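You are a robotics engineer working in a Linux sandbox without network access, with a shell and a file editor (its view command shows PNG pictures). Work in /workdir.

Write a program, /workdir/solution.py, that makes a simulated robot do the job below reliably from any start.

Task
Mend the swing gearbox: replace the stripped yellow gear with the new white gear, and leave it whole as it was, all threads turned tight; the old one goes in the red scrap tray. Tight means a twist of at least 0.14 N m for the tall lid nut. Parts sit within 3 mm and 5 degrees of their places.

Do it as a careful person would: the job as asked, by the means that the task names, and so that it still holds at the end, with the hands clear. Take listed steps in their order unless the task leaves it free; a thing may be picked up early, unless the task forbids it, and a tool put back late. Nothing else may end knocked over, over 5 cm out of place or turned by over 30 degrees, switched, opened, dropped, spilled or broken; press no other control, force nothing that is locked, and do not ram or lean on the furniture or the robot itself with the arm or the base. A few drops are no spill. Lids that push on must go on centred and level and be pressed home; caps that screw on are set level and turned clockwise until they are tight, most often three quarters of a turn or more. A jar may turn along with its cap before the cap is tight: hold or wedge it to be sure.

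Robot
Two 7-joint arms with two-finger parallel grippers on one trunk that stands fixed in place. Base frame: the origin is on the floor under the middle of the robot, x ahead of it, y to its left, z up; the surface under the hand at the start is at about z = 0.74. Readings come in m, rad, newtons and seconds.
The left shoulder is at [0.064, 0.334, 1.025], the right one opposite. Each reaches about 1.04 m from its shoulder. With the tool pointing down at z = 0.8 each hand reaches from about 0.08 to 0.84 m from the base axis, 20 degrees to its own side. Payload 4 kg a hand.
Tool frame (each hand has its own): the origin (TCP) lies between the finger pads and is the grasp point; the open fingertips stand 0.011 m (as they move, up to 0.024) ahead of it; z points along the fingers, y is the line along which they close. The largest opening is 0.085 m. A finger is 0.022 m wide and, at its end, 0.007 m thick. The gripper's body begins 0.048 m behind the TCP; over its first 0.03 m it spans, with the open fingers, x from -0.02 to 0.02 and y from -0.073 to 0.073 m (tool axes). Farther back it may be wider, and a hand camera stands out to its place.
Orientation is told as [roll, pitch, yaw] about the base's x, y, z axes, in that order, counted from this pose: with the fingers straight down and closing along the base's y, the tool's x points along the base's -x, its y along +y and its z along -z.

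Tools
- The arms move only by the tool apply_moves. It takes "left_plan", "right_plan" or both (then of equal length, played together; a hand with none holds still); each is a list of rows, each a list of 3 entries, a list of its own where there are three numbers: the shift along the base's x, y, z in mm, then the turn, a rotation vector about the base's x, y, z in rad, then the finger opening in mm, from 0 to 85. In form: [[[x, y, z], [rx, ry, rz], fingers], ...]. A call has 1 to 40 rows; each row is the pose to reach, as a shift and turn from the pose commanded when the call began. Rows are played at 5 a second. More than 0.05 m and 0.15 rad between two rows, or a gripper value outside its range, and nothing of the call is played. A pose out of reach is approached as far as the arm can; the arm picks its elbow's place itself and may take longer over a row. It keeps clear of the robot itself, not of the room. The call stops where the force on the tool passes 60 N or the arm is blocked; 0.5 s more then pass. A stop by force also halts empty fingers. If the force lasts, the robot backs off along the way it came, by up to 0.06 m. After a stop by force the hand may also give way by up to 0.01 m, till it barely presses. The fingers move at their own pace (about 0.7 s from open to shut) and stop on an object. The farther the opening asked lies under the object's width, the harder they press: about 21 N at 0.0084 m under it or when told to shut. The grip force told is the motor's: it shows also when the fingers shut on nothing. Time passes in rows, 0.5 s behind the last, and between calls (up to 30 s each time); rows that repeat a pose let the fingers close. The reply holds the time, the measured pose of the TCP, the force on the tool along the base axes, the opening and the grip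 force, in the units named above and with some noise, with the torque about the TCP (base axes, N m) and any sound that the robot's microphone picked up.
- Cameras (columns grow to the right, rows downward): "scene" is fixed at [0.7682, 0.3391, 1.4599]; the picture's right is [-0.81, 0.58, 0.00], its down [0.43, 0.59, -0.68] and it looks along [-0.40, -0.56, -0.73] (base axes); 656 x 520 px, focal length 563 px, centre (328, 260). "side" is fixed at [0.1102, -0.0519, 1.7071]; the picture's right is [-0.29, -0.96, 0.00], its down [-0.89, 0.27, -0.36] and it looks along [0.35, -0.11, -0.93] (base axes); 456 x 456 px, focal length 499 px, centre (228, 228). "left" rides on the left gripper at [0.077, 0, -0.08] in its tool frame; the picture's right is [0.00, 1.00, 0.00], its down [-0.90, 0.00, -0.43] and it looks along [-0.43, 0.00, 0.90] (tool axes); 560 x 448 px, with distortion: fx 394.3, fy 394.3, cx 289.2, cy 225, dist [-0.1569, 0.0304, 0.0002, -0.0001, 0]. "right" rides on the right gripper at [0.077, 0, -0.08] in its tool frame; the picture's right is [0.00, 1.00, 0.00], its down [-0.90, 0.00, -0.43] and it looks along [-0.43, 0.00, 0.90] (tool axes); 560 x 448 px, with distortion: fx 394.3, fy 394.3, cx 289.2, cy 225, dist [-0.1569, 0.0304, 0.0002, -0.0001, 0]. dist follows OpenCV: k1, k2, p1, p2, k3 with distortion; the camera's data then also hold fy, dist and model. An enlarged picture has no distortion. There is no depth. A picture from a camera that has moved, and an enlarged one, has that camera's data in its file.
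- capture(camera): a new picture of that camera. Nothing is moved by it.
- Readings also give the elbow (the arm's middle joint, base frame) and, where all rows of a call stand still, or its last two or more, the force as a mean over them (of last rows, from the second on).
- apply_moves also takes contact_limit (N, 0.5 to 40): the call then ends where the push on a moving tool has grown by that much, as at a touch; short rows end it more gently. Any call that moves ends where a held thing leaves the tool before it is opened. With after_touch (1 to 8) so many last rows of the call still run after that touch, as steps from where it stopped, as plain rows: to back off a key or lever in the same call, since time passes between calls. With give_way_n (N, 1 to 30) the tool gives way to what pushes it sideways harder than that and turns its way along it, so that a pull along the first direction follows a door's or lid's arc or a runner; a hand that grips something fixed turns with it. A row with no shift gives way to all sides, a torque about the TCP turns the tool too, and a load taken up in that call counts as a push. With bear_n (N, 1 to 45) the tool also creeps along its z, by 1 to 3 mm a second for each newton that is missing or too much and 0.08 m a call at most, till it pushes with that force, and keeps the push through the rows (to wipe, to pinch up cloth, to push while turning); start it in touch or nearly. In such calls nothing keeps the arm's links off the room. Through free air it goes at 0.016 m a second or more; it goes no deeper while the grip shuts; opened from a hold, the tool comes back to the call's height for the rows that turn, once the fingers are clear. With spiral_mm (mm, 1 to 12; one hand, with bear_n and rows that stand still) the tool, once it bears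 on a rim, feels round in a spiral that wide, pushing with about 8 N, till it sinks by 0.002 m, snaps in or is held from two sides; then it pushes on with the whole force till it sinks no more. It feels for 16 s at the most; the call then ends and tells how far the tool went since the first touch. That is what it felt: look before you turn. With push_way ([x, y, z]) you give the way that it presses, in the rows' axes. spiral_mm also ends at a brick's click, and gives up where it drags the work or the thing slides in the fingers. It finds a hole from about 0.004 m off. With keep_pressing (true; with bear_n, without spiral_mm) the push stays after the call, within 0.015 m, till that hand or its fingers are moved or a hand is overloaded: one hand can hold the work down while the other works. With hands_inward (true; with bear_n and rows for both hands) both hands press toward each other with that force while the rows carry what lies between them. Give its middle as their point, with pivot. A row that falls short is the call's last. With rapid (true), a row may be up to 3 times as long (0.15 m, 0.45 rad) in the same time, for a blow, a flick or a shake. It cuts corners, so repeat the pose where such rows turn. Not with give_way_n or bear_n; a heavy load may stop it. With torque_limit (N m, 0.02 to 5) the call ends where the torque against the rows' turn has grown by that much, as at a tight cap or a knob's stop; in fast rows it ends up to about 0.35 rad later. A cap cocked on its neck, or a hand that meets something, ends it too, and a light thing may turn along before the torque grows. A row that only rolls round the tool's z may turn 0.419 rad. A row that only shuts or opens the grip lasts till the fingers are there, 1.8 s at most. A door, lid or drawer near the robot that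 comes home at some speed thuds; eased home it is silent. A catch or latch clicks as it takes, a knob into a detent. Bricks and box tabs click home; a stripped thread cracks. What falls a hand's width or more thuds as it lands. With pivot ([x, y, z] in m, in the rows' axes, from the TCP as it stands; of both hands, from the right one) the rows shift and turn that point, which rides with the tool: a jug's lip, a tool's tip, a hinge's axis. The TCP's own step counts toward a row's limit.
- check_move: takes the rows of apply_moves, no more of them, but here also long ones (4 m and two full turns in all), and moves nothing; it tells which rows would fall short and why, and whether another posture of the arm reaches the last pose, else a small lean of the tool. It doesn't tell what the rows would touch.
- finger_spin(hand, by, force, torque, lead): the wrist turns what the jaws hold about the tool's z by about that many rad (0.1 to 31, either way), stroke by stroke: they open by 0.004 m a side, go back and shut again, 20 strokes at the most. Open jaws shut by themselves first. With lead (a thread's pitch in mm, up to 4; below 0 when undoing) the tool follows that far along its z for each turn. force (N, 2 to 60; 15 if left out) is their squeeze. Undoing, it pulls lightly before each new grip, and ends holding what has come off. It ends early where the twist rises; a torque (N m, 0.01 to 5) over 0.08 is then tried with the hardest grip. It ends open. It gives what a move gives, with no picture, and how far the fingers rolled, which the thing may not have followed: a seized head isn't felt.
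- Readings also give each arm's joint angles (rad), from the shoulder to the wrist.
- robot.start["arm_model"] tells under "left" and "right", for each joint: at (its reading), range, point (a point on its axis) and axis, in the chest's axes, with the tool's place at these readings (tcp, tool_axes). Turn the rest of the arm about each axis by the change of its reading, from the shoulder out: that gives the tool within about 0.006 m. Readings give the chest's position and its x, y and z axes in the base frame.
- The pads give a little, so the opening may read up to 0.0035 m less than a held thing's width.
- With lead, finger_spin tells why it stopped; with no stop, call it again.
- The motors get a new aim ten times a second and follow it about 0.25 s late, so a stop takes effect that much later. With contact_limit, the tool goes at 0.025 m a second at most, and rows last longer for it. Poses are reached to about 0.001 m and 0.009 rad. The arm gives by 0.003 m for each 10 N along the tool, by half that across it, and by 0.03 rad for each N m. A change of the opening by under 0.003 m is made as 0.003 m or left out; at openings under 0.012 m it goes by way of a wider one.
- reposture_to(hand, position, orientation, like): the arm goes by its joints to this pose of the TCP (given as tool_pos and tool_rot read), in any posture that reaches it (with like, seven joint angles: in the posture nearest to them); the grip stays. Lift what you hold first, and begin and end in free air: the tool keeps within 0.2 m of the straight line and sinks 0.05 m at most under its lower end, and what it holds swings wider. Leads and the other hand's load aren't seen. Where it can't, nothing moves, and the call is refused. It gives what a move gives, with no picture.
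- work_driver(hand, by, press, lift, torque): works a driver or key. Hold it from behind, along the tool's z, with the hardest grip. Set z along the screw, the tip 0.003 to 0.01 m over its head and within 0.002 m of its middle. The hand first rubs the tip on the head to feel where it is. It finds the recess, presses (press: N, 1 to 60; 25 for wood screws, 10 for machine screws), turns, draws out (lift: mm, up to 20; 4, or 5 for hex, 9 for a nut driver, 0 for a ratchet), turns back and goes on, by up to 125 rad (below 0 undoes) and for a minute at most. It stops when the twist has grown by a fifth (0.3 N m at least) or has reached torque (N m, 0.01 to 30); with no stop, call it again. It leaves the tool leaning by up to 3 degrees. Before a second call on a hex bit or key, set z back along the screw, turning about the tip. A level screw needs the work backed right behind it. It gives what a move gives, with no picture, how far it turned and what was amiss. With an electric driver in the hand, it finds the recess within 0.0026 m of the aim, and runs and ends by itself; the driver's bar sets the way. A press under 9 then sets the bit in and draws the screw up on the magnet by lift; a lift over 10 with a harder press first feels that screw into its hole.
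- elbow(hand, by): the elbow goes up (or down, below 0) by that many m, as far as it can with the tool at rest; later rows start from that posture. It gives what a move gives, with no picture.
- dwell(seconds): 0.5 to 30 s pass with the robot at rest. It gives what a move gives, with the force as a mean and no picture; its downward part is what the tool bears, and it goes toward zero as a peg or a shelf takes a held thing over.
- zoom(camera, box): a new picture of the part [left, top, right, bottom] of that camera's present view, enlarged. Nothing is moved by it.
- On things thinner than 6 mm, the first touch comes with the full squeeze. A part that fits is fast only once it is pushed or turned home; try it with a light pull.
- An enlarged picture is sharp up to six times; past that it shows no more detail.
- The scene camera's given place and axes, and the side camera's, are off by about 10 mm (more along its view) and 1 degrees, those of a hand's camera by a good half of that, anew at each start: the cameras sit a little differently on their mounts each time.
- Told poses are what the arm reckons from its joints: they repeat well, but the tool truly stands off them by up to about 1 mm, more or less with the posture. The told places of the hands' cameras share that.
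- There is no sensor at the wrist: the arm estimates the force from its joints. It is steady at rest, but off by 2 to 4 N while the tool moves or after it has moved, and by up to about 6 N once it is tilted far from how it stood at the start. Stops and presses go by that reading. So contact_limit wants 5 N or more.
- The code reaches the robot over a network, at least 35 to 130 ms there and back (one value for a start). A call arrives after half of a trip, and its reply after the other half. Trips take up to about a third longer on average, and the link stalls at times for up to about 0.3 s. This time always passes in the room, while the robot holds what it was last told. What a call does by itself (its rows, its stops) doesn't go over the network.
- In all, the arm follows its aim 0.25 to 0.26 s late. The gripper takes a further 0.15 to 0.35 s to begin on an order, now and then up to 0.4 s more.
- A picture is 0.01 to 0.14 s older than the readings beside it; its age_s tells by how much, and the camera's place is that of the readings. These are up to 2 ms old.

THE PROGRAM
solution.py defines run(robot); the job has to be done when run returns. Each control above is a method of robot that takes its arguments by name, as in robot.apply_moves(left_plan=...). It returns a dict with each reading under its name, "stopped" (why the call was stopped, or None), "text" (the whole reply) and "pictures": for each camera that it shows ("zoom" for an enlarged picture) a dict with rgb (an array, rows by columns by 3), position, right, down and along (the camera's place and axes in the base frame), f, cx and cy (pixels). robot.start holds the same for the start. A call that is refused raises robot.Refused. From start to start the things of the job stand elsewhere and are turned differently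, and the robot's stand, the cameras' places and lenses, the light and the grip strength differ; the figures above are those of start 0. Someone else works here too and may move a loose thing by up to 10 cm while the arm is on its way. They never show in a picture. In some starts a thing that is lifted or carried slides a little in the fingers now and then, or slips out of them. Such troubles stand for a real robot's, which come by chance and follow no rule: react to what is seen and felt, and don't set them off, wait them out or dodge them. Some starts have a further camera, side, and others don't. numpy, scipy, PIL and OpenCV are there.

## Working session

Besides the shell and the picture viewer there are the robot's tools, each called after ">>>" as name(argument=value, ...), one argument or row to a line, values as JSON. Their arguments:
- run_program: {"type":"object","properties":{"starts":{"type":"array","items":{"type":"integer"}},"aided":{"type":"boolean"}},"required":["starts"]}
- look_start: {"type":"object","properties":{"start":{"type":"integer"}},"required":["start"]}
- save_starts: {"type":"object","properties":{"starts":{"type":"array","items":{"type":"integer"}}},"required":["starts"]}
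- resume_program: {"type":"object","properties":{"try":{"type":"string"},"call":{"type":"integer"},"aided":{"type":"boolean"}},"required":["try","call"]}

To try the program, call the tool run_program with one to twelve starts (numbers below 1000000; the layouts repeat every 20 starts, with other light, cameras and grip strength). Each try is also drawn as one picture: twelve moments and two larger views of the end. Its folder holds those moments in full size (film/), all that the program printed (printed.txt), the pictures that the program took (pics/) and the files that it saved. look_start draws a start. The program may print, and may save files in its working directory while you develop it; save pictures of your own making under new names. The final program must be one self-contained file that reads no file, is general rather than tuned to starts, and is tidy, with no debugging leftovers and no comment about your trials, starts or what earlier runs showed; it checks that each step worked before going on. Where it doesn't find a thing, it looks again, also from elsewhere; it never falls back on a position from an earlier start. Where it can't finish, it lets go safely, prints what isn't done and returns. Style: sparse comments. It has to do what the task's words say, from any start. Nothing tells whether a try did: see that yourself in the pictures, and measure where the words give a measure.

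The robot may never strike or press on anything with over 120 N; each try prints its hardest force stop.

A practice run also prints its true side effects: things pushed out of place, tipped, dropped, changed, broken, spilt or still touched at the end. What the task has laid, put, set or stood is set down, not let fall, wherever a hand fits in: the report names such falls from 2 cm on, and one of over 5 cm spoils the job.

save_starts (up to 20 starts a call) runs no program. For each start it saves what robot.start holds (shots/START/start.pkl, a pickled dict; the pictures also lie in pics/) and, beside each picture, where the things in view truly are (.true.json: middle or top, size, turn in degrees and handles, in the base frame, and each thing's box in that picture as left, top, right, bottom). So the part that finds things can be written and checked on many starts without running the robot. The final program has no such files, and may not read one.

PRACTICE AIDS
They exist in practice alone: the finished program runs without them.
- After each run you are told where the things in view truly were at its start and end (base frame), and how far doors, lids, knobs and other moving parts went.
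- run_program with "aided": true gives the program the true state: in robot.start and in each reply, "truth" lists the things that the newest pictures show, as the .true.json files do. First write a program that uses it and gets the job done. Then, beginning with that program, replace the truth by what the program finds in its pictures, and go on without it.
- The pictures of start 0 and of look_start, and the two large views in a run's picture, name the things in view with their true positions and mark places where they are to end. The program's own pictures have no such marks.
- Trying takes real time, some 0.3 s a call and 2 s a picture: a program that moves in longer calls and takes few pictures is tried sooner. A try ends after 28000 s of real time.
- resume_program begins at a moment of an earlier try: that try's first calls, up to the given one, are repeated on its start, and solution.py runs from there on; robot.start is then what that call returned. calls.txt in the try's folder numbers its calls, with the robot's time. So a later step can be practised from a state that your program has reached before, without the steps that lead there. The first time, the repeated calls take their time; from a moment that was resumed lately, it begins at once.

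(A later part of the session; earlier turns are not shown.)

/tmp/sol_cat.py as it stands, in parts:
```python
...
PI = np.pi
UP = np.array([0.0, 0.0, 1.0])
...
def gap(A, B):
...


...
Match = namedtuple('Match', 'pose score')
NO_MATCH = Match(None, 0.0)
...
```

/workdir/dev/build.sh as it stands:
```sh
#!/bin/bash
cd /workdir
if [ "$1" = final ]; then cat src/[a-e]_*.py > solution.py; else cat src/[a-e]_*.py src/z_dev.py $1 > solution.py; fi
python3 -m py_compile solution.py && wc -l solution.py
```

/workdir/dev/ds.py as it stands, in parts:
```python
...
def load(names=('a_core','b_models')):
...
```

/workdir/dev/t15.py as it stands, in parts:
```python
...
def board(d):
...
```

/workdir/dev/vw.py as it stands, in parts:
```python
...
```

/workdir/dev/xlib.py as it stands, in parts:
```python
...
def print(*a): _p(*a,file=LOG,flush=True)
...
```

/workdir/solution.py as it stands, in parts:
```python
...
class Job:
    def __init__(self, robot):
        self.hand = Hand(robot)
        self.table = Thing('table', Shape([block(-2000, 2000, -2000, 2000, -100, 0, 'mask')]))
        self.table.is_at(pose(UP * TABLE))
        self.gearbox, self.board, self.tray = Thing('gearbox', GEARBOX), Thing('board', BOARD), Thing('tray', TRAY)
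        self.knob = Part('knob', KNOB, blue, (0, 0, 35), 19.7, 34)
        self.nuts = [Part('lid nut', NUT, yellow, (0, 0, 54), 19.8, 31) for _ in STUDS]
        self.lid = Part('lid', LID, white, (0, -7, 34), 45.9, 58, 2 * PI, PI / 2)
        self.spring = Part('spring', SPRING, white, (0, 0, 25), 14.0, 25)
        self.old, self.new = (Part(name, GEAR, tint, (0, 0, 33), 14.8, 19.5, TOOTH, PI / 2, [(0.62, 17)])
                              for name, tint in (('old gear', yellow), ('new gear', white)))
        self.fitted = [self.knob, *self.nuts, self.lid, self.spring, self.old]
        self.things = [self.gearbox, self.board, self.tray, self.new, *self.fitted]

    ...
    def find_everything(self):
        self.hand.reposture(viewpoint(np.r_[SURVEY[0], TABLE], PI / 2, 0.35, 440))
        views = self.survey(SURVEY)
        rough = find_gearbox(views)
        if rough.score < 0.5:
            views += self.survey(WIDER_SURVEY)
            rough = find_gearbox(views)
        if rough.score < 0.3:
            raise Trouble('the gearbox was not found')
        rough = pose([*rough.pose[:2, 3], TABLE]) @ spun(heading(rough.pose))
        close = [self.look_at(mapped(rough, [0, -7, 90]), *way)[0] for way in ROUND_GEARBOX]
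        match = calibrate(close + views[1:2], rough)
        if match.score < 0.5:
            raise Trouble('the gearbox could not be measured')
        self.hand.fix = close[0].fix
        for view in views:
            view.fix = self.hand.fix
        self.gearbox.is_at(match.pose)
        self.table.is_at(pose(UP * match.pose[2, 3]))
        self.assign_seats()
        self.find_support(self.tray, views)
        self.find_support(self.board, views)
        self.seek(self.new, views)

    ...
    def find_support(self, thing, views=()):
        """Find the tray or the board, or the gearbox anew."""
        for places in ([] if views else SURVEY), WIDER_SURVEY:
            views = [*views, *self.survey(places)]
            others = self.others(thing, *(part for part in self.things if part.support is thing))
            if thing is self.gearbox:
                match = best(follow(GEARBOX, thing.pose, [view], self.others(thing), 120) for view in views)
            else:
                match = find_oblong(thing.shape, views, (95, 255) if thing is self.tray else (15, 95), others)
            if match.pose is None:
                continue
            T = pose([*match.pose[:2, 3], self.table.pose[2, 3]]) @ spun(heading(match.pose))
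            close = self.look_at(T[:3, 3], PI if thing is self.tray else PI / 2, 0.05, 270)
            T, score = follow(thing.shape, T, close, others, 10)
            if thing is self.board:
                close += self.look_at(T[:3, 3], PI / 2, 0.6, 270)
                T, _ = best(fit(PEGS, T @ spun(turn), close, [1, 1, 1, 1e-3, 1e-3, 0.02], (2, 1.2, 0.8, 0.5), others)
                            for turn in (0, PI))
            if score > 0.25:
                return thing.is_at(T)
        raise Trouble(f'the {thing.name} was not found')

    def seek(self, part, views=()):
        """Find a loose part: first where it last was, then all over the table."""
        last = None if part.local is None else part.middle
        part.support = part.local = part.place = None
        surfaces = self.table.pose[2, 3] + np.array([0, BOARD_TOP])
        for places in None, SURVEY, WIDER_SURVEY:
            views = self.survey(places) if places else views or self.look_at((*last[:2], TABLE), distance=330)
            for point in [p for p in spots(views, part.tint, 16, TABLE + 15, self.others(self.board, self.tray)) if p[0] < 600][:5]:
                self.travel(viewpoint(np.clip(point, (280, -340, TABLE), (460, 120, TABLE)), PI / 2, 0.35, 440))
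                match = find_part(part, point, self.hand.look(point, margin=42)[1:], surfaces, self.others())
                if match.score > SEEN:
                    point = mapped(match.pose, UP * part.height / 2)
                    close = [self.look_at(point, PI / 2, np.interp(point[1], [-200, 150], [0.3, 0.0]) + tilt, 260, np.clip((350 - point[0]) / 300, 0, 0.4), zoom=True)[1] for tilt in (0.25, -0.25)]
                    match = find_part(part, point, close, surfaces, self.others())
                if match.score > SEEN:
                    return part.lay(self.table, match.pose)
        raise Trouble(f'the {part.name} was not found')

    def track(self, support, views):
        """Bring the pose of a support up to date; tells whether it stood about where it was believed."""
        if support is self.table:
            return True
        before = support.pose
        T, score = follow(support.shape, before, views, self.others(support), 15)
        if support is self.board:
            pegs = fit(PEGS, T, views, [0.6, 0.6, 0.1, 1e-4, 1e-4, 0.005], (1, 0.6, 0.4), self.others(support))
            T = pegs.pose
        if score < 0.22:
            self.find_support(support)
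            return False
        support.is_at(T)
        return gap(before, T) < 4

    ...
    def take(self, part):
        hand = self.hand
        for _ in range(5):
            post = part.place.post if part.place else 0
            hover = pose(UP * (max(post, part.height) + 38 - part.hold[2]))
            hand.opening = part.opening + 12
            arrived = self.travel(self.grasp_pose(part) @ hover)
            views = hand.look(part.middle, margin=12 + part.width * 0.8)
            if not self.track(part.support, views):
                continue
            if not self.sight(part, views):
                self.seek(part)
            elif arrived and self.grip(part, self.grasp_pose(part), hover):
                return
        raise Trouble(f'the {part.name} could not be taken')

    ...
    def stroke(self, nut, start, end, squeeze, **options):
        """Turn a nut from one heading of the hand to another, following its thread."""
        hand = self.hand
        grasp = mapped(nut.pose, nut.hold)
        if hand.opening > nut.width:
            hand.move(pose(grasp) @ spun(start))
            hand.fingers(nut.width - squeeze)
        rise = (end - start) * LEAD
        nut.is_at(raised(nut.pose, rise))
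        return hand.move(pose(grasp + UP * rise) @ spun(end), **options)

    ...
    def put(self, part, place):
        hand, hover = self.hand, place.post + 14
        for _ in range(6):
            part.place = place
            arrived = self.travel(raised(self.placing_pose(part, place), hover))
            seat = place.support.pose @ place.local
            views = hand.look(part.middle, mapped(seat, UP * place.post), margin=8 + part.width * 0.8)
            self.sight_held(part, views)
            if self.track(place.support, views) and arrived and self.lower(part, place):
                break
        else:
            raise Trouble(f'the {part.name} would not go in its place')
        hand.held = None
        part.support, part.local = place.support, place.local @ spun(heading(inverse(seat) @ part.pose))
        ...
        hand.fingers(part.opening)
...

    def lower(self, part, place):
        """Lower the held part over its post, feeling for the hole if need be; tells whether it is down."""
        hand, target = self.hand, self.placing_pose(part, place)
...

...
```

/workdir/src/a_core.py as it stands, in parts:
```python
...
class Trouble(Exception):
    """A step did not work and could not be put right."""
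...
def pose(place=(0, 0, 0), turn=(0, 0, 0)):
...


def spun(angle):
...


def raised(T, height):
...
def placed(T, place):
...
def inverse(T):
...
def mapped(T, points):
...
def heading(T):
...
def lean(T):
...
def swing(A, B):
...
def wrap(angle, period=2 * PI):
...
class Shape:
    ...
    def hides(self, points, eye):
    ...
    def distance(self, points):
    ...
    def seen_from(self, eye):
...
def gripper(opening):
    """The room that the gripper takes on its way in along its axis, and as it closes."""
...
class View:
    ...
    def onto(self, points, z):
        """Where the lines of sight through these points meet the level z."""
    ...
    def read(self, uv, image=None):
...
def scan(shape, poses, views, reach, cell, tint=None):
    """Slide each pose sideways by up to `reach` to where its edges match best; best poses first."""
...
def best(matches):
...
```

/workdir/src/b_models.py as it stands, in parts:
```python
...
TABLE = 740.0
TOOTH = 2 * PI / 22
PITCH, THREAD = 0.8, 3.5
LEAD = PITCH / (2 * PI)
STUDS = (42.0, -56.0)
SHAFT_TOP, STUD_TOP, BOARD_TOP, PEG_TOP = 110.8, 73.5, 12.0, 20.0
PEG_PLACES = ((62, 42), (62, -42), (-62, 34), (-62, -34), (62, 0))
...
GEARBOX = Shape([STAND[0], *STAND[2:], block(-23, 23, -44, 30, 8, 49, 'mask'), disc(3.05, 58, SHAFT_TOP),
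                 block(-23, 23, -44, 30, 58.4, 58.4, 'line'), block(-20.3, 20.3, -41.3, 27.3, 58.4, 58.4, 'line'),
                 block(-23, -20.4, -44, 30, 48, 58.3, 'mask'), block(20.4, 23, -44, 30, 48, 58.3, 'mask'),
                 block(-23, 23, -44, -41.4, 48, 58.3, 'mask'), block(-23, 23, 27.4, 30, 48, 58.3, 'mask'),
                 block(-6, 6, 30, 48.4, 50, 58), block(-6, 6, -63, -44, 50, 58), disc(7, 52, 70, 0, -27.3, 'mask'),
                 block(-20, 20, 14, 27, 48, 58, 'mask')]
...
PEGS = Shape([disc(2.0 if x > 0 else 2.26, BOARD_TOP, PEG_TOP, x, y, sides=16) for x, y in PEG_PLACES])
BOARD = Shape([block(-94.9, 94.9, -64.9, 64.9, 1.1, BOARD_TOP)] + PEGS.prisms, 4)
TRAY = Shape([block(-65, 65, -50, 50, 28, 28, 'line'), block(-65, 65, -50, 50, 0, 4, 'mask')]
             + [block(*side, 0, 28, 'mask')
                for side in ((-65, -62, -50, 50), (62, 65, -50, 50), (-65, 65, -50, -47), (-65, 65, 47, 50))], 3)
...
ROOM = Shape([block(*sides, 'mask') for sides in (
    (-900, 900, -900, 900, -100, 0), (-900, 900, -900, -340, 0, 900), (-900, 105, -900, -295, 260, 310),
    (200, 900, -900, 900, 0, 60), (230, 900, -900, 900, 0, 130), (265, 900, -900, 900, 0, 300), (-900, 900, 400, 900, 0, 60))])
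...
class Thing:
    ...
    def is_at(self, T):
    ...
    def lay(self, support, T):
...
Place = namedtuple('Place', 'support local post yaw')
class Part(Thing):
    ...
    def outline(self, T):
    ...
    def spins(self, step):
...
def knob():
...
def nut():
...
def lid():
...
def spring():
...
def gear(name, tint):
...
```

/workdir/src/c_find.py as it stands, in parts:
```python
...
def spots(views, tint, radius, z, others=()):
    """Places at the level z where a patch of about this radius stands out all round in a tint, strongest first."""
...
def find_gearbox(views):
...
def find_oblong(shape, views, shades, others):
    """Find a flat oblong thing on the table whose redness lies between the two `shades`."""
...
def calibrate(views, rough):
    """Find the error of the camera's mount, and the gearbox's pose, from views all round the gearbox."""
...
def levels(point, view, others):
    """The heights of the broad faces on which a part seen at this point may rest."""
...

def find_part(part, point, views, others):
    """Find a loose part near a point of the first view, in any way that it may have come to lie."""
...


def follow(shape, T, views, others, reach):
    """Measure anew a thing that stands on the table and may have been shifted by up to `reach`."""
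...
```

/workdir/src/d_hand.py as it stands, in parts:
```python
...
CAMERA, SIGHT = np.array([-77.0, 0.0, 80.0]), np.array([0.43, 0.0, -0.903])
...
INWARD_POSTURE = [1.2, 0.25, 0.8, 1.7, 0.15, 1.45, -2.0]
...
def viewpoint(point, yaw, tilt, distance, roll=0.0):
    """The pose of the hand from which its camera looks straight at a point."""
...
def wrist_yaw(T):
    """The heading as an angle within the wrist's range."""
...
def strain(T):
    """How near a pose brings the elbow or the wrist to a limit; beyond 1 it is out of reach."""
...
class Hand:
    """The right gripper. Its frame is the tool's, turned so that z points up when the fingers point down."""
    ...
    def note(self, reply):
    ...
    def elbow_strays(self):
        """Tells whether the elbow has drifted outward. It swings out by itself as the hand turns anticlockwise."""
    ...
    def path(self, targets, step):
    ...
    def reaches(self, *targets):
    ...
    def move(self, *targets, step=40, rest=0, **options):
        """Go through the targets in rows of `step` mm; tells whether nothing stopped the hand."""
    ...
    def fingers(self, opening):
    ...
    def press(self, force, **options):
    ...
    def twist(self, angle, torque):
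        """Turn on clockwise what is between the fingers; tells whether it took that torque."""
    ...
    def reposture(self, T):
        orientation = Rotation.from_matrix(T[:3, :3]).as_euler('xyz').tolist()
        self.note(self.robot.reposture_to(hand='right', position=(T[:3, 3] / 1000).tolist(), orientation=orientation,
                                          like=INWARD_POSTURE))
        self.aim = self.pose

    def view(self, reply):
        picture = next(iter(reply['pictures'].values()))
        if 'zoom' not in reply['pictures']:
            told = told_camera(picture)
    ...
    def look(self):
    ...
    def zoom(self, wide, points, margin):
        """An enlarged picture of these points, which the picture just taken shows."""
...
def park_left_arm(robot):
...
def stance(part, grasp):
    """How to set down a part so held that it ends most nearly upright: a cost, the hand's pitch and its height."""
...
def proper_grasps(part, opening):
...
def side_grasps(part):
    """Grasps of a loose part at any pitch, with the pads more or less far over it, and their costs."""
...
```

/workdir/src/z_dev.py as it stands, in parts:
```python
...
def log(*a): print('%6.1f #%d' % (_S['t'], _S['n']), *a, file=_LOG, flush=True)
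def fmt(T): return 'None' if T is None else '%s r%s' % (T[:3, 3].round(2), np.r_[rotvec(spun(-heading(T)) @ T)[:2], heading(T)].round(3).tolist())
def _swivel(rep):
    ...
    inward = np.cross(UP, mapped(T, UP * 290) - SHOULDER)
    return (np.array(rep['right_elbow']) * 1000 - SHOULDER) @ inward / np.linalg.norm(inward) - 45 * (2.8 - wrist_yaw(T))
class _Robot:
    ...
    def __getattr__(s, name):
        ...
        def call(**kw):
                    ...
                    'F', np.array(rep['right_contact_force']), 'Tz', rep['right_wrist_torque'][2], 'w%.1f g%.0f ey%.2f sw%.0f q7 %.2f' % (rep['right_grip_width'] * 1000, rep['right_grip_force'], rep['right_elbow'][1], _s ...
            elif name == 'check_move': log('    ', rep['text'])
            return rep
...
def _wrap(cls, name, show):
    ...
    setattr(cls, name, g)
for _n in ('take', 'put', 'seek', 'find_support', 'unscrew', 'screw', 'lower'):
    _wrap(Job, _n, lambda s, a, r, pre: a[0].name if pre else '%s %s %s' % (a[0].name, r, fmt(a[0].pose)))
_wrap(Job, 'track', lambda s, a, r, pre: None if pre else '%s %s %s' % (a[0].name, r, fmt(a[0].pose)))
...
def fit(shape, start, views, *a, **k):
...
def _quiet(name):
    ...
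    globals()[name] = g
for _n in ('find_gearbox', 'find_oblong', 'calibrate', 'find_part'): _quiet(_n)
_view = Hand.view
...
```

```bash
cd /workdir; python3 - <<'E'
p='src/c_find.py'; s=open(p).read()
i=s.index('def find_part('); j=s.index('def follow(')
s=s[:i]+'''def refit(part, start, views, others, slant):
    """Refine a loose part's pose; a pose in which much of it would be hidden counts for less."""
    shape, slack = part.outline(start), [part.size / 8] * 3 + [slant, slant, part.spin_slack]
    T, score = fit(shape, start, views, slack, np.geomspace(0.14 * part.size, 0.45, 4), others, pose(UP * part.height / 2))
    shown = [view.clear(mapped(T, shape.points[shape.seen_from(mapped(inverse(T), view.eye))]), others).mean() for view in views]
    return Match(T, score * np.sqrt(np.mean(shown)) * (0.9 if slant > 0.01 else 1.0))


def find_part(part, point, views, others):
    """Find a loose part near a point of the first view, in any way that it may have come to lie."""
    matches = []
    for z, (tilt, height) in product(levels(point, views[0], others), part.rests):
        slanted = 0 < tilt < 3
        place = pose(views[0].onto(point, z + height))
        poses = [place @ spun(yaw) @ pose(turn=(tilt, 0, 0)) @ spun(spin) @ pose(-UP * part.height / 2)
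                 for yaw in (np.arange(30) * PI / 15 if slanted else [0])
                 for spin in part.spins(PI / 4 if slanted and part.size > 20 else 0.072)]
        for start in scan(part.outline(poses[0]), poses, views[:1], part.size + 8, part.size / 25)[:2]:
            matches += [refit(part, start, views, others, slant) for slant in [0.12] + [1e-3] * (not slanted)]
    return best(matches)


'''+s[j:]
open(p,'w').write(s)
E
cat > src/e_job.py <<'E'

# ---------------------------------------------------------------- the bench

SURVEY = [(390, -300), (390, -130), (390, 40)]
WIDER_SURVEY = [(300, -220), (500, -220), (500, 0), (300, 0), (390, 200), (390, -400)]
ROUND_GEARBOX = [(PI / 2, 0, 180, 0), (PI / 2, 0.35, 190, 0), (PI / 2 + 0.6, 0, 200, 0.3),
                 (PI, 0, 200, 0), (3 * PI / 2, 0, 200, 0), (PI + 0.6, 0.35, 260, 0)]
ROUND_PART = [(PI / 2, 0.45), (PI / 2, -0.05), (PI, 0), (3 * PI / 2, 0), (5.9, 0)]
CRUISE = TABLE + 135
HOME = pose((400, -130, 1030), UP * PI / 2)
FAINT, SEEN, SURE = 0.22, 0.3, 0.42


class Bench:
    """What is known of the things on the table, and how to get about and look at them."""

    def __init__(self, robot):
        self.hand = Hand(robot)
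        self.room = Thing('room', ROOM)
        self.gearbox, self.board, self.tray = Thing('gearbox', GEARBOX), Thing('board', BOARD), Thing('tray', TRAY)
        self.knob, self.nuts, self.lid, self.spring = knob(), [nut() for _ in STUDS], lid(), spring()
        self.old, self.new = gear('old gear', yellow), gear('new gear', white)
        self.parts = [self.knob, *self.nuts, self.lid, self.spring, self.old, self.new]
        self.things = [self.gearbox, self.board, self.tray, *self.parts]

    def others(self, *things, room=False):
        known = [other for other in self.things + [self.room] * room if other.local is not None]
        return [(other.shape, other.pose) for other in known if other not in things]

    def clearance(self, T, opening, *spared):
        """The least gap between the gripper and anything known."""
        body = gripper(round(opening))
        points, back = mapped(T, body.points), inverse(T)
        return min((min(shape.distance(mapped(inverse(P), points)), body.distance(mapped(back @ P, shape.points)))
                    for shape, P in self.others(*spared, room=True)), default=np.inf)

    def route(self, target):
        """The poses over the hand and over the target between which it clears everything."""
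        ends = self.hand.aim, target
        height = CRUISE + max(map(self.hand.overhang, ends))
        return [raised(T, max(0, height - T[2, 3])) for T in ends]

    def travel(self, target):
        """Go to a pose over the work; tells whether the hand got there."""
        if self.hand.elbow_strays() and gap(self.hand.aim, target) > 60 and self.cruise(HOME):
            self.hand.reposture(HOME)
        return self.cruise(target)

    def cruise(self, target):
        hand, route = self.hand, self.route(target)
        if np.hypot(*(target - hand.aim)[:2, 3]) < 4 and swing(hand.aim, target) < 0.1:
            arrived = hand.move(target, step=5, rest=1, contact_limit=10)
        elif gap(route[1], target) < 1:
            arrived = hand.move(*route, rest=2)
        else:
            arrived = hand.move(*route) and hand.move(target, step=5, rest=1, contact_limit=10)
        if not arrived:
            hand.move(raised(hand.aim, 25), rest=2)
        return arrived

    def look_at(self, point, yaw=PI / 2, tilt=0.35, distance=440, roll=0.0):
        """A view of a point, from as near the given side as reach and room allow; none if they don't."""
        for pitch, side in (0, 0), (-0.15, 0), (0, 0.2), (0.2, 0), (-0.3, 0), (0, -0.2), (0, 0.4), (0.4, 0):
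            T = viewpoint(np.asarray(point, float), yaw, tilt + pitch, distance, roll + side)
            if strain(T) < 1 and self.clearance(T, self.hand.opening, self.hand.held) > 8:
                self.travel(T)
                return [self.hand.look()]
        return []

    def survey(self, places):
        return [view for x, y in places for view in self.look_at((x, y, TABLE))]

    def close_views(self, part, point):
        """Enlarged views of a part at this point, from three sides from which nothing hides it."""
        views, others = [], self.others(part)
        for yaw, tilt in ROUND_PART:
            eye, top = mapped(viewpoint(point, yaw, tilt, 260), CAMERA), point + UP * 5
            if len(views) < 3 and not any(shape.hides(mapped(inverse(T), [top]), mapped(inverse(T), eye))[0] for shape, T in others):
                views += [self.hand.zoom(wide, [point], 22 + 1.3 * part.size) for wide in self.look_at(point, yaw, tilt, 260)]
        return views

    def find_everything(self):
        self.hand.reposture(viewpoint(np.r_[SURVEY[0], TABLE], PI / 2, 0.35, 440))
        views = self.survey(SURVEY)
        rough = find_gearbox(views)
        if rough.score < 0.5:
            views += self.survey(WIDER_SURVEY[:-1])
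            rough = find_gearbox(views)
        if rough.score < 0.3:
            raise Trouble('the gearbox was not found')
        rough = pose([*rough.pose[:2, 3], TABLE]) @ spun(heading(rough.pose))
        close = [view for way in ROUND_GEARBOX for view in self.look_at(mapped(rough, [0, -7, 90]), *way)]
        match = calibrate(close + views[1:2], rough)
        if match.score < 0.5:
            raise Trouble('the gearbox could not be measured')
        self.hand.fix = close[0].fix
        for view in views:
            view.fix = self.hand.fix
        self.gearbox.is_at(match.pose)
        self.room.is_at(pose(match.pose[:3, 3]))
        self.assign_seats()
        self.find_support(self.tray, views)
        self.find_support(self.board, views)
        likely = spots(views, white, self.new.size, TABLE + 15, self.others(self.board, self.tray, room=True))
        self.seek(self.new, likely[0] if likely else self.gearbox.pose[:3, 3])

    def assign_seats(self):
        seats = [(self.knob, 0, 99, SHAFT_TOP, PI), (self.lid, 0, 58, SHAFT_TOP, PI / 2),
                 (self.spring, 0, 72, SHAFT_TOP, PI / 2), (self.old, 0, 52, SHAFT_TOP, PI / 2)]
        for part, y, z, top, yaw in seats + [(nut, y, 62, STUD_TOP, PI) for nut, y in zip(self.nuts, STUDS)]:
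            part.seat = part.place = Place(self.gearbox, pose([0, y, z]), top - z, yaw + heading(self.gearbox.pose))
            part.support, part.local = self.gearbox, part.seat.local

    def find_support(self, thing, views=()):
        """Find the tray or the board, or the gearbox anew."""
        others = self.others(thing, *(part for part in self.parts if part.support is thing))
        for places in ([] if views else SURVEY), WIDER_SURVEY:
            views = [*views, *self.survey(places)]
            if thing is self.gearbox:
                match = best(follow(GEARBOX, thing.pose, [view], self.others(thing), 120) for view in views)
            else:
                match = find_oblong(thing.shape, views, (95, 255) if thing is self.tray else (15, 95), others)
            if match.pose is None:
                continue
            T = pose([*match.pose[:2, 3], self.room.pose[2, 3]]) @ spun(heading(match.pose))
            close = self.look_at(T[:3, 3], PI if thing is self.tray else PI / 2, 0.05, 270) or views
            T, score = follow(thing.shape, T, close, others, 10)
            if thing is self.board:
                close = close + self.look_at(T[:3, 3], PI / 2, 0.6, 270)
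                T, _ = best(fit(PEGS, T @ spun(turn), close, [1, 1, 1, 1e-3, 1e-3, 0.02], (2, 1.2, 0.8, 0.5), others)
                            for turn in (0, PI))
            if score > 0.25:
                return thing.is_at(T)
        raise Trouble(f'the {thing.name} was not found')

    def find_on_post(self, part, place):
        seat = place.support.pose @ place.local
        views = self.close_views(part, mapped(seat, UP * part.height / 2) + UP * 5)
        starts = [raised(seat, rise) @ spun(spin) for rise in (0, 4, 8) for spin in part.spins(0.072)[:4]]
        return best(refit(part, start, views, self.others(part), 1e-3) for start in starts if views)

    def find_loose(self, part, wide):
        """Enlarge the likeliest spots of the picture just taken, and measure the best of them from near."""
        others, guess = self.others(part, room=True), NO_MATCH
        known = self.others(*(thing for thing in self.things if thing not in self.parts or thing.tint is not part.tint), room=True)
        for spot in spots([wide], part.tint, part.size, TABLE + 15, known)[:5]:
            if guess.score < 0.55:
                guess = best([guess, find_part(part, spot, [self.hand.zoom(wide, [spot], 22 + 1.3 * part.size)], others)])
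        if guess.score < FAINT:
            return NO_MATCH
        point = mapped(guess.pose, UP * part.height / 2)
        views = self.close_views(part, point)
        return best([find_part(part, point, views, others), refit(part, guess.pose, views, others, 0.12)]) if views else guess

    def sightings(self, part, near, places):
        for place in places:
            if place and place.post:
                yield self.find_on_post(part, place), place
        box = self.gearbox.pose[:2, 3]
        looks = [(near[:2], PI / 2, 0.35), (near[:2], 3 * PI / 2, 0.1), (box, 3 * PI / 2, 0), (box, 5.9, 0), (box, PI / 2, 0)]
        for (x, y), yaw, tilt in looks + [(place, PI / 2, 0.35) for place in SURVEY + WIDER_SURVEY]:
            for wide in self.look_at((x, y, TABLE), yaw, tilt, 420):
                yield self.find_loose(part, wide), None

    def seek(self, part, near, places=()):
        """Find a part: on the posts of these places, then round a point, round the gearbox and all over the table."""
        part.support = part.local = part.place = None
        found = [(FAINT, None, None)]
        for (T, score), place in self.sightings(part, near, places):
            if T is not None:
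                found.append((score * 0.7 ** sum(gap(T, miss) < 8 for miss in part.misses), T, place))
            if found[-1][0] > SURE:
                break
        _, T, part.place = max(found, key=lambda sighting: sighting[0])
        if T is None:
            raise Trouble(f'the {part.name} was not found')
        part.lay(part.place.support if part.place else self.room, T)

    def track(self, support, views):
        """Bring the pose of a support up to date; tells whether it stood about where it was believed."""
        if support is self.room:
            return True
        before, others = support.pose, self.others(support)
        T, score = follow(support.shape, before, views, others, 15)
        if support is self.board:
            T, _ = fit(PEGS, T, views, [0.6, 0.6, 0.1, 1e-4, 1e-4, 0.005], (1, 0.6, 0.4), others)
        if score < FAINT:
            self.find_support(support)
            return False
        support.is_at(T)
        return gap(before, T) < 4

    def sight(self, part, views):
        """Measure a part where it is believed to be; tells whether it is there."""
        T, upright = part.pose, lean(part.pose) < 0.05
        play = 0.7 if part.place and part.place.post and part is not self.spring else 2.0
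        slack = [play, play, 0.2, 1e-3, 1e-3, part.spin_slack] if upright else [play, play, 0.4, 0.02, 0.02, 0.04]
        turns = (0, -0.07, 0.07, 0.14) if part.period == TOOTH else (0,)
        match = best(fit(part.outline(T), T @ spun(turn), views, slack, (reach, 0.6, 0.4), self.others(part),
                         inverse(T) @ pose(part.middle)) for turn in turns for reach in (1, 2.5))
        seen = match.score > (SEEN if upright else FAINT)
        if seen:
            part.is_at(match.pose)
        return seen

    def sight_held(self, part, views):
        """Measure how the part sits between the pads, along which it may have slid."""
        axes, others = inverse(part.local) @ pose(-UP * 15), self.others(part)

        def fitted(slide, slack, reach):
            start = self.hand.pose @ raised(part.local, -slide)
            return fit(part.outline(start), start, views, slack + [0.003, 0.003, part.spin_slack], (reach, 0.6, 0.4), others, axes)

        firm = best(fitted(0, [1, 0.3, 0.15], reach) for reach in (1, 1.8))
        slid = best(fitted(slide, [0.1, 0.3, 1], 1) for slide in range(2, 13, 2))
        sideways = abs((inverse(self.hand.pose) @ firm.pose - part.local)[0, 3])
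        match = slid if slid.score > firm.score * (1.15 if sideways < 1.5 else 0.95) else firm
        if match.score > FAINT:
            part.is_at(match.pose)


# ---------------------------------------------------------------- the job

STROKE = (0.9, 5.9)
Option = namedtuple('Option', 'cost pose opening choice')


class Job(Bench):
    def __init__(self, robot):
        super().__init__(robot)
        self.steps = []

    def choose(self, options, room, spared, failed=()):
        """The cheapest option that is in reach and leaves the gripper about `room` mm on its way in."""
        failed, queue = list(failed), [(o.cost + 10 * max(0, strain(o.pose) - 0.85), i, 0) for i, o in enumerate(options)]
        heapq.heapify(queue)
        while queue:
            cost, i, stage = heapq.heappop(queue)
            _, T, opening, choice = options[i]
            if stage < 2 and any(gap(T, bad) < 12 and swing(T, bad) < 0.25 for bad in failed):
                heapq.heappush(queue, (cost + 6, i, 2))
            elif stage % 2 == 0:
                tight = self.clearance(T, opening, *spared)
                around = min(self.clearance(way, opening, *spared) for way in (raised(T, 4), T @ pose(UP * 35)))
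                heapq.heappush(queue, (cost + 0.5 * max(0, room - around) + 6 * max(0, -tight), i, stage + 1))
            elif self.hand.reaches(*self.route(T), T):
                return choice
            elif len(failed) < 30:
                failed.append(T)
            else:
                break
        raise Trouble('a place is out of reach')

    def choose_grasp(self, part, failed):
        yaw, T = part.place.yaw if part.place else PI / 2, part.pose
        grasps = [(0.0 if part.place else 1.0, grasp) for grasp in proper_grasps(part, part.opening)]
        if not part.place:
            grasps += [(0.0, grasp) for grasp in proper_grasps(part, part.width + 14)]
            grasps += [(3 + cost, grasp) for cost, grasp in side_grasps(part)]
        options = [Option(cost + 0.1 * abs(wrist_yaw(T @ grasp.local) - yaw) + lean(T @ grasp.local), T @ grasp.local, grasp.opening, grasp)
                   for cost, grasp in grasps if strain(T @ grasp.local) < 1]
        return self.choose(options, 1.5 if part.place else 4, [part] if part.place else [], failed)

    def inspect(self, part, *points):
        return self.hand.inspect([part.middle, *points], 10 + 0.8 * part.width)

    def take(self, part):
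        """End with the part held from above, if need be after setting it down another way up."""
        hand, failed = self.hand, []
        for _ in range(10):
            grasp = self.choose_grasp(part, failed)
            post = part.place.post if part.place else 0
            hover = pose(UP * (max(post, part.height) + 38 - part.hold[2] if grasp.proper else 35))
            hand.opening = min(grasp.opening + 12, 85)
            arrived = self.travel(part.pose @ grasp.local @ hover)
            views = self.inspect(part)
            if not self.track(part.support, views):
                continue
            if not self.sight(part, views):
                part.misses.append(part.pose)
                self.seek(part, part.middle, [part.place])
            elif not (arrived and self.grip(part, grasp, hover)):
                failed.append(part.pose @ grasp.local)
                if not part.place:
                    self.seek(part, part.middle)
            elif grasp.proper:
                return part.misses.clear()
            else:
                self.lay_down(part)
                self.seek(part, part.middle)
        raise Trouble(f'the {part.name} could not be taken')

    def grip(self, part, grasp, hover):
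        """Close on the part and draw it off its place; tells whether it is in the hand."""
        hand, T = self.hand, part.pose @ grasp.local
        threaded = part in self.nuts and part.place is part.seat
        if threaded:
            T = placed(spun(STROKE[0]), T[:3, 3])
        hand.opening, hand.grasp = grasp.opening, grasp
        hand.move(T @ hover, rest=1)
        hand.move(T, step=4, contact_limit=7)
        if gap(hand.pose, T) < 2.5:
            hand.fingers(grasp.width - 9)
            if abs(hand.width - grasp.width) > 2.5:
                part.misses.append(part.pose)
            elif (not threaded or self.unscrew(part)) and self.draw_off(part):
                return True
            hand.fingers(grasp.opening)
        hand.move(hand.aim @ hover, step=10)
        return False

    def draw_off(self, part):
        hand, place, support, start = self.hand, part.place, part.support, self.hand.aim
        if part is self.old and not self.new.seat:
            self.new.seat = place._replace(local=place.local @ spun(heading(part.local)))
        part.lay(hand, part.pose)
        hand.held, part.place = part, None
        clear = raised(start, (place.post if place else 0) + 14)
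        if any(hand.move(clear, step=4, contact_limit=14) for _ in range(2 if part is self.knob else 1)):
            return True
        hand.move(start, step=4, contact_limit=7)
        part.lay(support, part.pose)
        hand.held, part.place = None, place
        return False

    def lay_down(self, part):
        """Set the held part on a free spot of the table, as nearly upright as the grasp allows."""
        hand, others, options = self.hand, self.others(part), []
        _, pitch, height = stance(part, hand.grasp._replace(local=inverse(part.local)))
        for x, y in product(range(-135, 170, 20), range(-160, 340, 20)):
            spot = mapped(self.room.pose, (x, y, 0))
            free = min(shape.distance(mapped(inverse(T), [spot + UP * 3])) for shape, T in others) - part.size
            if free > 15 and strain(pose(spot + part.hold) @ spun(PI)) < 0.93:
                for yaw in np.arange(1, 6.3, 0.5):
                    T = spun(yaw) @ pose(turn=(0, pitch, 0))
                    T = placed(T, spot + UP * height - mapped(T @ part.local, UP * part.height / 2) * [1, 1, 0])
                    cost = 0.08 * max(0, 50 - free) + np.hypot(x, y) / 200 + 0.1 * yaw
                    options += [Option(cost, raised(T, 10), hand.grasp.opening, T)] * bool(strain(T) < 1)
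        target = self.choose(options, 10, [part])
        self.travel(raised(target, 25))
        hand.move(raised(target, 12), step=4, contact_limit=7)
        hand.move(raised(target, -3), step=2, contact_limit=6)
        part.lay(self.room, part.pose)
        hand.held = part.place = None
        hand.fingers(hand.grasp.opening)
        hand.move(hand.aim @ pose(UP * 45), step=8)

    def stroke(self, nut, start, end, squeeze):
        """Turn a nut from one heading of the hand to another, following its thread."""
        hand, grasp = self.hand, mapped(nut.pose, nut.hold)
        if hand.opening > nut.width:
            hand.move(pose(grasp) @ spun(start))
            hand.fingers(nut.width - squeeze)
        rise = (end - start) * LEAD
        nut.is_at(raised(nut.pose, rise))
        hand.move(pose(grasp + UP * rise) @ spun(end))

    def unscrew(self, nut):
        """Turn the nut until a light pull lifts it; tells whether it came free."""
        hand = self.hand
        for _ in range(12):
            self.stroke(nut, *STROKE, 9)
            if nut.local[2, 3] > nut.seat.local[2, 3] + THREAD:
                turned = hand.aim
                if hand.move(raised(turned, 5), step=1, contact_limit=6):
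                    nut.is_at(raised(nut.pose, 5))
                    return True
                hand.move(turned, step=2)
                nut.is_at(raised(nut.pose, -0.4))
            hand.fingers(nut.opening)
        return False

    def tighten(self, nut, angle, torque):
        self.hand.fingers(nut.opening)
        self.hand.move(pose(mapped(nut.pose, nut.hold)) @ spun(3.5))
        return self.hand.twist(angle, torque)

    def screw(self, nut):
        """Run the nut down with a light grip, then tighten it in short turns; tells whether it is tight."""
        hand, axis = self.hand, pose(nut.pose[:3, 3])
        turns = np.linspace(0, wrist_yaw(hand.aim) - STROKE[0], 24)
        hand.move(*(raised(axis @ spun(-turn) @ inverse(axis) @ hand.aim, -turn * LEAD) for turn in turns[1:]))
        nut.local = raised(nut.seat.local, THREAD - turns[-1] * LEAD)
        for _ in range(5):
            hand.fingers(nut.opening)
            self.stroke(nut, STROKE[1], STROKE[0] + 0.3, 4.5)
        nut.local = nut.seat.local
        tight = any(self.tighten(nut, 0.7, 0.2) for _ in range(16))
        if tight:
            self.tighten(nut, 0.35, 0.25)
        return tight

    def choose_spin(self, part, place, offset):
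        """The turn about its axis with which the held part best goes in its place."""
        seat, options = place.support.pose @ place.local, []
        for turn in np.arange(offset, 2 * PI - 0.01, part.period or PI / 12):
            T = seat @ spun(turn) @ inverse(part.local)
            options += [Option(0.1 * abs(wrist_yaw(T) - place.yaw), T, part.opening, spun(turn))] * bool(strain(T) < 1)
        return self.choose(options, 1.5, [part])

    def put(self, part, place):
        """Set the held part in its place; tells whether it is there, and fast if it is to be."""
        hand = self.hand
        for attempt in range(4):
            local = place.local @ self.choose_spin(part, place, attempt // 2 * TOOTH / 2 if part is self.new else 0)
            arrived = self.travel(raised(place.support.pose @ local @ inverse(part.local), place.post + 14))
            views = self.inspect(part, mapped(place.support.pose @ local, UP * place.post))
            self.sight_held(part, views)
            if self.track(place.support, views) and arrived and self.lower(part, place, place.support.pose @ local):
                break
        else:
            self.lay_down(part)
            return False
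        hand.held, part.place = None, place
        part.support, part.local = place.support, local @ spun(heading(inverse(place.support.pose @ local) @ part.pose))
        fast = self.screw(part) if part in self.nuts and place is part.seat else True
        hand.fingers(part.opening)
        hand.move(raised(hand.aim, part.pose[2, 3] + max(place.post, part.height) + 38 - hand.aim[2, 3]), step=10, rest=2)
        views = self.inspect(part)
        self.track(place.support, views)
        return self.sight(part, views) and fast

    def lower(self, part, place, seat):
        """Lower the held part over its post, feeling for the hole if need be; tells whether it is down."""
        hand, target = self.hand, seat @ inverse(part.local)
        depth = THREAD if part in self.nuts and place is part.seat else 0.0

        def down():
            return part.pose[2, 3] < seat[2, 3] + depth + 3.5

        hand.sounds.clear()
        hand.move(raised(target, place.post + 8), step=5, rest=1)
        hand.move(raised(target, place.post + 6), raised(target, depth - 1.5), step=2, contact_limit=6)
        if not down():
            self.sight_held(part, self.inspect(part))
        if place.post and not down():
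            hand.press(8, spiral_mm=3)
        if down() and part is self.knob and place is part.seat:
            for force in 15, 22, 30:
                if 'snap' not in hand.sounds:
                    hand.press(force)
        if down():
            return True
        hand.move(raised(hand.aim, target[2, 3] + place.post + 14 - hand.aim[2, 3]), step=4, contact_limit=14)
        return False

    def shift(self, part, place):
        """Bring a part to a place, or with none to a free spot of the table; whatever falls is picked up again."""
        for _ in range(6):
            try:
                self.take(part)
                if not place:
                    self.lay_down(part)
                    return self.seek(part, part.middle)
                if self.put(part, place):
                    return None
            except Dropped:
                self.hand.held = None
                self.hand.fingers(part.opening)
                self.hand.move(self.route(self.hand.aim)[0], step=20)
                self.seek(part, self.hand.pose[:3, 3], [part.seat, part.parking])
        raise Trouble(f'the {part.name} would not go in its place')

    def assign_parking(self):
        for part, peg in (self.nuts[0], 0), (self.nuts[1], 1), (self.knob, 2), (self.spring, 3):
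            part.parking = Place(self.board, pose([*PEG_PLACES[peg], BOARD_TOP]), PEG_TOP - BOARD_TOP, PI / 2)
        turn = PI * round(wrap(heading(self.gearbox.pose) - heading(self.board.pose)) / PI)
        self.lid.parking = Place(self.board, pose([0, 0, BOARD_TOP]) @ spun(turn), 0, PI / 2)
        self.old.parking = Place(self.tray, pose([0, 0, 4] + inverse(self.tray.pose)[:3, 1] * 20), 0, PI)

    def mend(self):
        removed = [self.knob, *self.nuts, self.lid, self.spring, self.old]
        fitted = [self.new, self.spring, self.lid, *self.nuts, self.knob]
        self.steps = [('take off', part) for part in removed] + [('fit', part) for part in fitted]
        self.find_everything()
        self.assign_parking()
        if lean(self.new.pose) > 0.1 or BOARD.distance(mapped(inverse(self.board.pose), [self.new.middle])) < 35:
            self.shift(self.new, None)
        while self.steps:
            action, part = self.steps[0]
            self.shift(part, part.seat if action == 'fit' else part.parking)
            self.steps.pop(0)

    def withdraw(self):
        """Set down what is held, and take the hand clear of the work."""
        hand = self.hand
        try:
            if hand.held:
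                self.lay_down(hand.held)
        except (Trouble, Dropped) as trouble:
            print(f'The {hand.held.name} could not be set down ({trouble}).')
            hand.held = None
        self.cruise(HOME)


def run(robot):
    job = Job(robot)
    try:
        park_left_arm(robot)
        job.mend()
        print('The gearbox is mended and the old gear is in the tray.')
    except (Trouble, robot.Refused) as trouble:
        print(f'Stopped: {trouble}. Not done:', ', '.join(f'{action} the {part.name}' for action, part in job.steps))
    job.withdraw()
E
python3 - <<'E'
p='/workdir/src/d_hand.py'; s=open(p).read()
s=s.replace('''        self.note(self.robot.reposture_to(hand='right', position=(T[:3, 3] / 1000).tolist(), orientation=orientation,
                                          like=INWARD_POSTURE))
        self.aim = self.pose
''','''        try:
            self.note(self.robot.reposture_to(hand='right', position=(T[:3, 3] / 1000).tolist(), orientation=orientation,
                                              like=INWARD_POSTURE))
            self.aim = self.pose
        except self.robot.Refused:
            print('The arm keeps its posture.')
''')
open(p,'w').write(s)
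p='/workdir/src/z_dev.py'; s=open(p).read()
s=s.replace("for _n in ('take', 'put', 'seek', 'find_support', 'unscrew', 'screw', 'lower'):\n    _wrap(Job, _n, lambda s, a, r, pre: a[0].name if pre else '%s %s %s' % (a[0].name, r, fmt(a[0].pose)))",
"""for _n in ('take', 'put', 'seek', 'find_support', 'unscrew', 'screw', 'lower', 'lay_down', 'grip'):
    _wrap(Job, _n, lambda s, a, r, pre: a[0].name if pre else '%s %s %s' % (a[0].name, r, fmt(a[0].pose)))
for _n in ('find_on_post', 'find_loose'):
    _wrap(Job, _n, lambda s, a, r, pre: None if pre else '%s %.2f %s' % (a[0].name, r.score, fmt(r.pose)))
_wrap(Job, 'choose_grasp', lambda s, a, r, pre: None if pre else '%s hand %s w%.0f o%.0f proper %s clr %.1f' % (a[0].name, fmt(a[0].pose @ r.local), r.width, r.opening, r.proper, s.clearance(a[0].pose @ r.local, r.opening, *[a[0]] * bool(a[0].place))))""")
s=s.replace("elif name == 'check_move': log('    ', rep['text'])","elif name == 'check_move' and 'every row' not in rep['text']: log('    CHECK', rep['text'][:300].replace('\\n', ' '))")
s=s.replace("'calibrate', 'find_part'): _quiet(_n)","'calibrate', 'find_part'): _quiet(_n)")
s=s.replace("- 45 * (2.8 - wrist_yaw(T))","- 45 * (1.3 - wrist_yaw(T))")
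open(p,'w').write(s)
E
dev/build.sh; cat > /tmp/a.py <<'E'
import sys; sys.path.insert(0,'/workdir/dev')
from vw import *
g=load(('a_core','b_models','c_find','d_hand','e_job')); globals().update({k:v for k,v in g.items() if not k.startswith('__')})
for x,y in SURVEY+WIDER_SURVEY+[(390,70),(390,100),(390,170),(230,-280)]: print(x,y,[round(strain(viewpoint(np.array([x,y,740.]),PI/2,t,440)),2) for t in (.35,.2,.05)])
for gy in -150,-250:
  print([round(strain(viewpoint(np.array([390,gy-7,830.]),*w)),2) for w in ROUND_GEARBOX])
for p in (259,-259,773),(233,-109,773),(300,-320,778),(500,110,806),(530,150,806),(390,-150,870),(400,-130,1030): print(p,round(strain(pose(p)@spun(PI)),2))
for p in (350,35),(350,100),(450,100): print([round(strain(viewpoint(np.array([*p,740.]),PI/2,t,270)),2) for t in (.6,.45,.3,.05)])
E
python3 /tmp/a.py; grep -h "out of reach" runs/02[567]*/log.txt | awk '{$1="";$2="";print}' | sed -E 's/F \[.*(q7 [-0-9.]+)/\1/' | cut -c1-200 | sort | uniq | head -30
```

```text
1414 solution.py
390 -300 [np.float64(0.74), np.float64(0.71), np.float64(0.71)]
390 -130 [np.float64(0.82), np.float64(0.75), np.float64(0.71)]
390 40 [np.float64(0.96), np.float64(0.83), np.float64(0.72)]
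300 -220 [np.float64(0.78), np.float64(0.73), np.float64(0.71)]
500 -220 [np.float64(0.81), np.float64(0.75), np.float64(0.71)]
500 0 [np.float64(1.01), np.float64(0.86), np.float64(0.75)]
300 0 [np.float64(0.89), np.float64(0.78), np.float64(0.71)]
390 200 [np.float64(1.34), np.float64(1.05), np.float64(0.81)]
390 -400 [np.float64(0.71), np.float64(0.71), np.float64(0.71)]
390 70 [np.float64(1.0), np.float64(0.85), np.float64(0.73)]
390 100 [np.float64(1.07), np.float64(0.88), np.float64(0.74)]
390 170 [np.float64(1.23), np.float64(0.97), np.float64(0.79)]
230 -280 [np.float64(0.79), np.float64(0.75), np.float64(0.71)]
[np.float64(0.71), np.float64(0.71), np.float64(0.67), np.float64(0.47), np.float64(0.47), np.float64(0.56)]
[np.float64(0.71), np.float64(0.71), np.float64(0.63), np.float64(0.45), np.float64(0.45), np.float64(0.63)]
(259, -259, 773) 1.14
(233, -109, 773) 0.84
(300, -320, 778) 1.02
(500, 110, 806) 0.61
(530, 150, 806) 0.82
(390, -150, 870) 0.37
(400, -130, 1030) 0.63
[np.float64(0.93), np.float64(0.8), np.float64(0.71), np.float64(0.71)]
[np.float64(1.14), np.float64(0.9), np.float64(0.75), np.float64(0.71)]
[np.float64(1.27), np.float64(1.07), np.float64(0.85), np.float64(0.71)]
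  apply_ 10 [ 372. 110.5 1073.2] [-0.003, 0.328, 1.572] q7 -2.48 right hand out of reach, approached as far as the arm can: row 8 (row 8: joint 6 at its end (1 is at the shoulder); short by 0.013 m an
  apply_ 10 [ 450. 84. 1069.6] [-0.005, 0.295, 1.569] q7 -2.34 right hand out of reach, approached as far as the arm can: row 7 (row 7: joint 6 at its end (1 is at the shoulder); short by 0.004 m and 
  apply_ 10 [ 450.5 84.1 1069.4] [-0.005, 0.291, 1.573] q7 -2.34 right hand out of reach, approached as far as the arm can: row 7 (row 7: joint 6 at its end (1 is at the shoulder); short by 0.004 m an
  apply_ 10 {'contact_limit': 10} [ 260.6 -258.3 812.3] [0.009, 0.002, 1.487] q7 -3.07 right hand out of reach, approached as far as the arm can: row 7 (row 7: joint 4, 7 at its end (1 is at the shoul
  apply_ 10 {'contact_limit': 10} [ 260.8 -258.5 812.3] [0.007, -0.005, 1.489] q7 -3.06 right hand out of reach, approached as far as the arm can: row 7 (row 7: joint 4, 7 at its end (1 is at the shou
  apply_ 11 [ 390.9 123.1 1068.2] [-0.002, 0.285, 1.567] q7 -2.45 right hand out of reach, approached as far as the arm can: row 8 (row 8: joint 6 at its end (1 is at the shoulder); short by 0.013 m a
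  apply_ 11 [ 391. 123.4 1068.7] [-0.005, 0.283, 1.567] q7 -2.46 right hand out of reach, approached as far as the arm can: row 8 (row 8: joint 6 at its end (1 is at the shoulder); short by 0.013 m an
  apply_ 11 [ 391.4 121. 1067.4] [0.003, 0.286, 1.567] q7 -2.47 right hand out of reach, approached as far as the arm can: row 8 (row 8: joint 6 at its end (1 is at the shoulder); short by 0.015 m and
  apply_ 11 [554.5 90.4 925.3] [-0.001, 0.283, 1.569] q7 -2.28 right hand out of reach, approached as far as the arm can: row 9 (row 9: joint 4, 6 at its end (1 is at the shoulder); short by 0.016 m a
  apply_ 11 [636.9 -67.9 939.6] [-0.002, 0.515, 1.564] q7 -2.00 right hand out of reach, approached as far as the arm can: row 8 (row 8: joint 6 at its end (1 is at the shoulder); short by 0.021 m and
  apply_ 11 [659.4 -95.2 932.9] [-0.007, 0.513, 1.568] q7 -1.97 right hand out of reach, approached as far as the arm can: row 9 (row 9: joint 4, 6 at its end (1 is at the shoulder); short by 0.039 m 
  apply_ 13 [ 689.5 -160.6 957.9] [0.003, 0.487, 1.568] q7 -1.85 right hand out of reach, approached as far as the arm can: row 9 (row 9: the arm is stretched; short by 0.037 m and 0.017 rad)
  apply_ 16 [301.9 -51.1 911.4] [0.005, -0.011, 1.714] q7 -3.06 right hand out of reach, approached as far as the arm can: row 12 (row 12: joint 1, 7 at its end (1 is at the shoulder); short by 0.022 
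  apply_ 21 {'contact_limit': 10} [ 260.6 -258.9 814. ] [0.004, 0.007, 1.489] q7 -3.07 right hand out of reach, approached as far as the arm can: row 18 (row 18: joint 4, 7 at its end (1 is at the sho
  apply_ 21 {'contact_limit': 10} [318.7 6.6 872.8] [-0.643, -0.146, 1.553] q7 -2.83 right hand out of reach, approached as far as the arm can: row 5 (row 5: the arm would meet the robot's body; short
  apply_ 22 {'contact_limit': 10} [231.2 51.5 878.2] [-0.435, 0.067, 1.51] q7 -3.05 right hand out of reach, approached as far as the arm can: row 6 (row 6: the arm would meet the robot's body; short 
  apply_ 22 {'contact_limit': 10} [256.2 90.2 880.4] [-0.447, -0.019, 1.527] q7 -3.04 right hand out of reach, approached as far as the arm can: row 6 (row 6: the arm would meet the robot's body; shor
  apply_ 22 {'contact_limit': 10} [318.6 6.3 868.9] [-0.644, -0.145, 1.551] q7 -3.05 right hand out of reach, approached as far as the arm can: row 7 (row 7: the arm would meet the robot's body; short
  apply_ 22 {'contact_limit': 10} [318.6 6.3 876.2] [-0.643, -0.146, 1.553] q7 -2.68 right hand out of reach, approached as far as the arm can: row 6 (row 6: the arm would meet the robot's body; short
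  apply_ 23 {'contact_limit': 10} [318.5 6.3 875.7] [-0.641, -0.148, 1.553] q7 -2.66 right hand out of reach, approached as far as the arm can: row 7 (row 7: the arm would meet the robot's body; short
  apply_ 23 {'contact_limit': 10} [318.7 6.4 874.9] [-0.639, -0.15, 1.555] q7 -2.64 right hand out of reach, approached as far as the arm can: row 7 (row 7: the arm would meet the robot's body; short 
  apply_ 3 [ 339.5 116.2 1079.3] [-0.01, 0.342, 1.571] q7 -2.53 right hand out of reach, approached as far as the arm can: row 1 (row 1: joint 6 at its end (1 is at the shoulder); short by 0.023 m and
  apply_ 3 [ 355.1 107.1 1079.4] [-0.005, 0.346, 1.567] q7 -2.49 right hand out of reach, approached as far as the arm can: row 1 (row 1: joint 6 at its end (1 is at the shoulder); short by 0.022 m an
  apply_ 3 [ 356.5 108.6 1078.8] [-0.005, 0.342, 1.571] q7 -2.49 right hand out of reach, approached as far as the arm can: row 1 (row 1: joint 6 at its end (1 is at the shoulder); short by 0.023 m an
  apply_ 3 [ 366.4 112.1 1081.5] [-0.023, 0.328, 1.571] q7 -2.50 right hand out of reach, approached as far as the arm can: row 1 (row 1: joint 6 at its end (1 is at the shoulder); short by 0.021 m an
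  apply_ 3 [ 371.7 108.8 1087. ] [-0.01, 0.306, 1.562] q7 -2.44 right hand out of reach, approached as far as the arm can: row 1 (row 1: joint 6 at its end (1 is at the shoulder); short by 0.012 m and
  apply_ 3 [ 390.2 122.3 1072.7] [-0.009, 0.279, 1.566] q7 -2.48 right hand out of reach, approached as far as the arm can: row 1 (row 1: joint 6 at its end (1 is at the shoulder); short by 0.021 m an
  apply_ 3 [ 390.8 121.8 1073.1] [-0.012, 0.279, 1.566] q7 -2.48 right hand out of reach, approached as far as the arm can: row 1 (row 1: joint 6 at its end (1 is at the shoulder); short by 0.021 m an
  apply_ 3 [ 391. 119.9 1071.4] [0.003, 0.284, 1.567] q7 -2.47 right hand out of reach, approached as far as the arm can: row 1 (row 1: joint 6 at its end (1 is at the shoulder); short by 0.021 m and 
  apply_ 3 [ 449.3 83.1 1073.3] [-0.012, 0.288, 1.568] q7 -2.34 right hand out of reach, approached as far as the arm can: row 1 (row 1: joint 6 at its end (1 is at the shoulder); short by 0.021 m and
```

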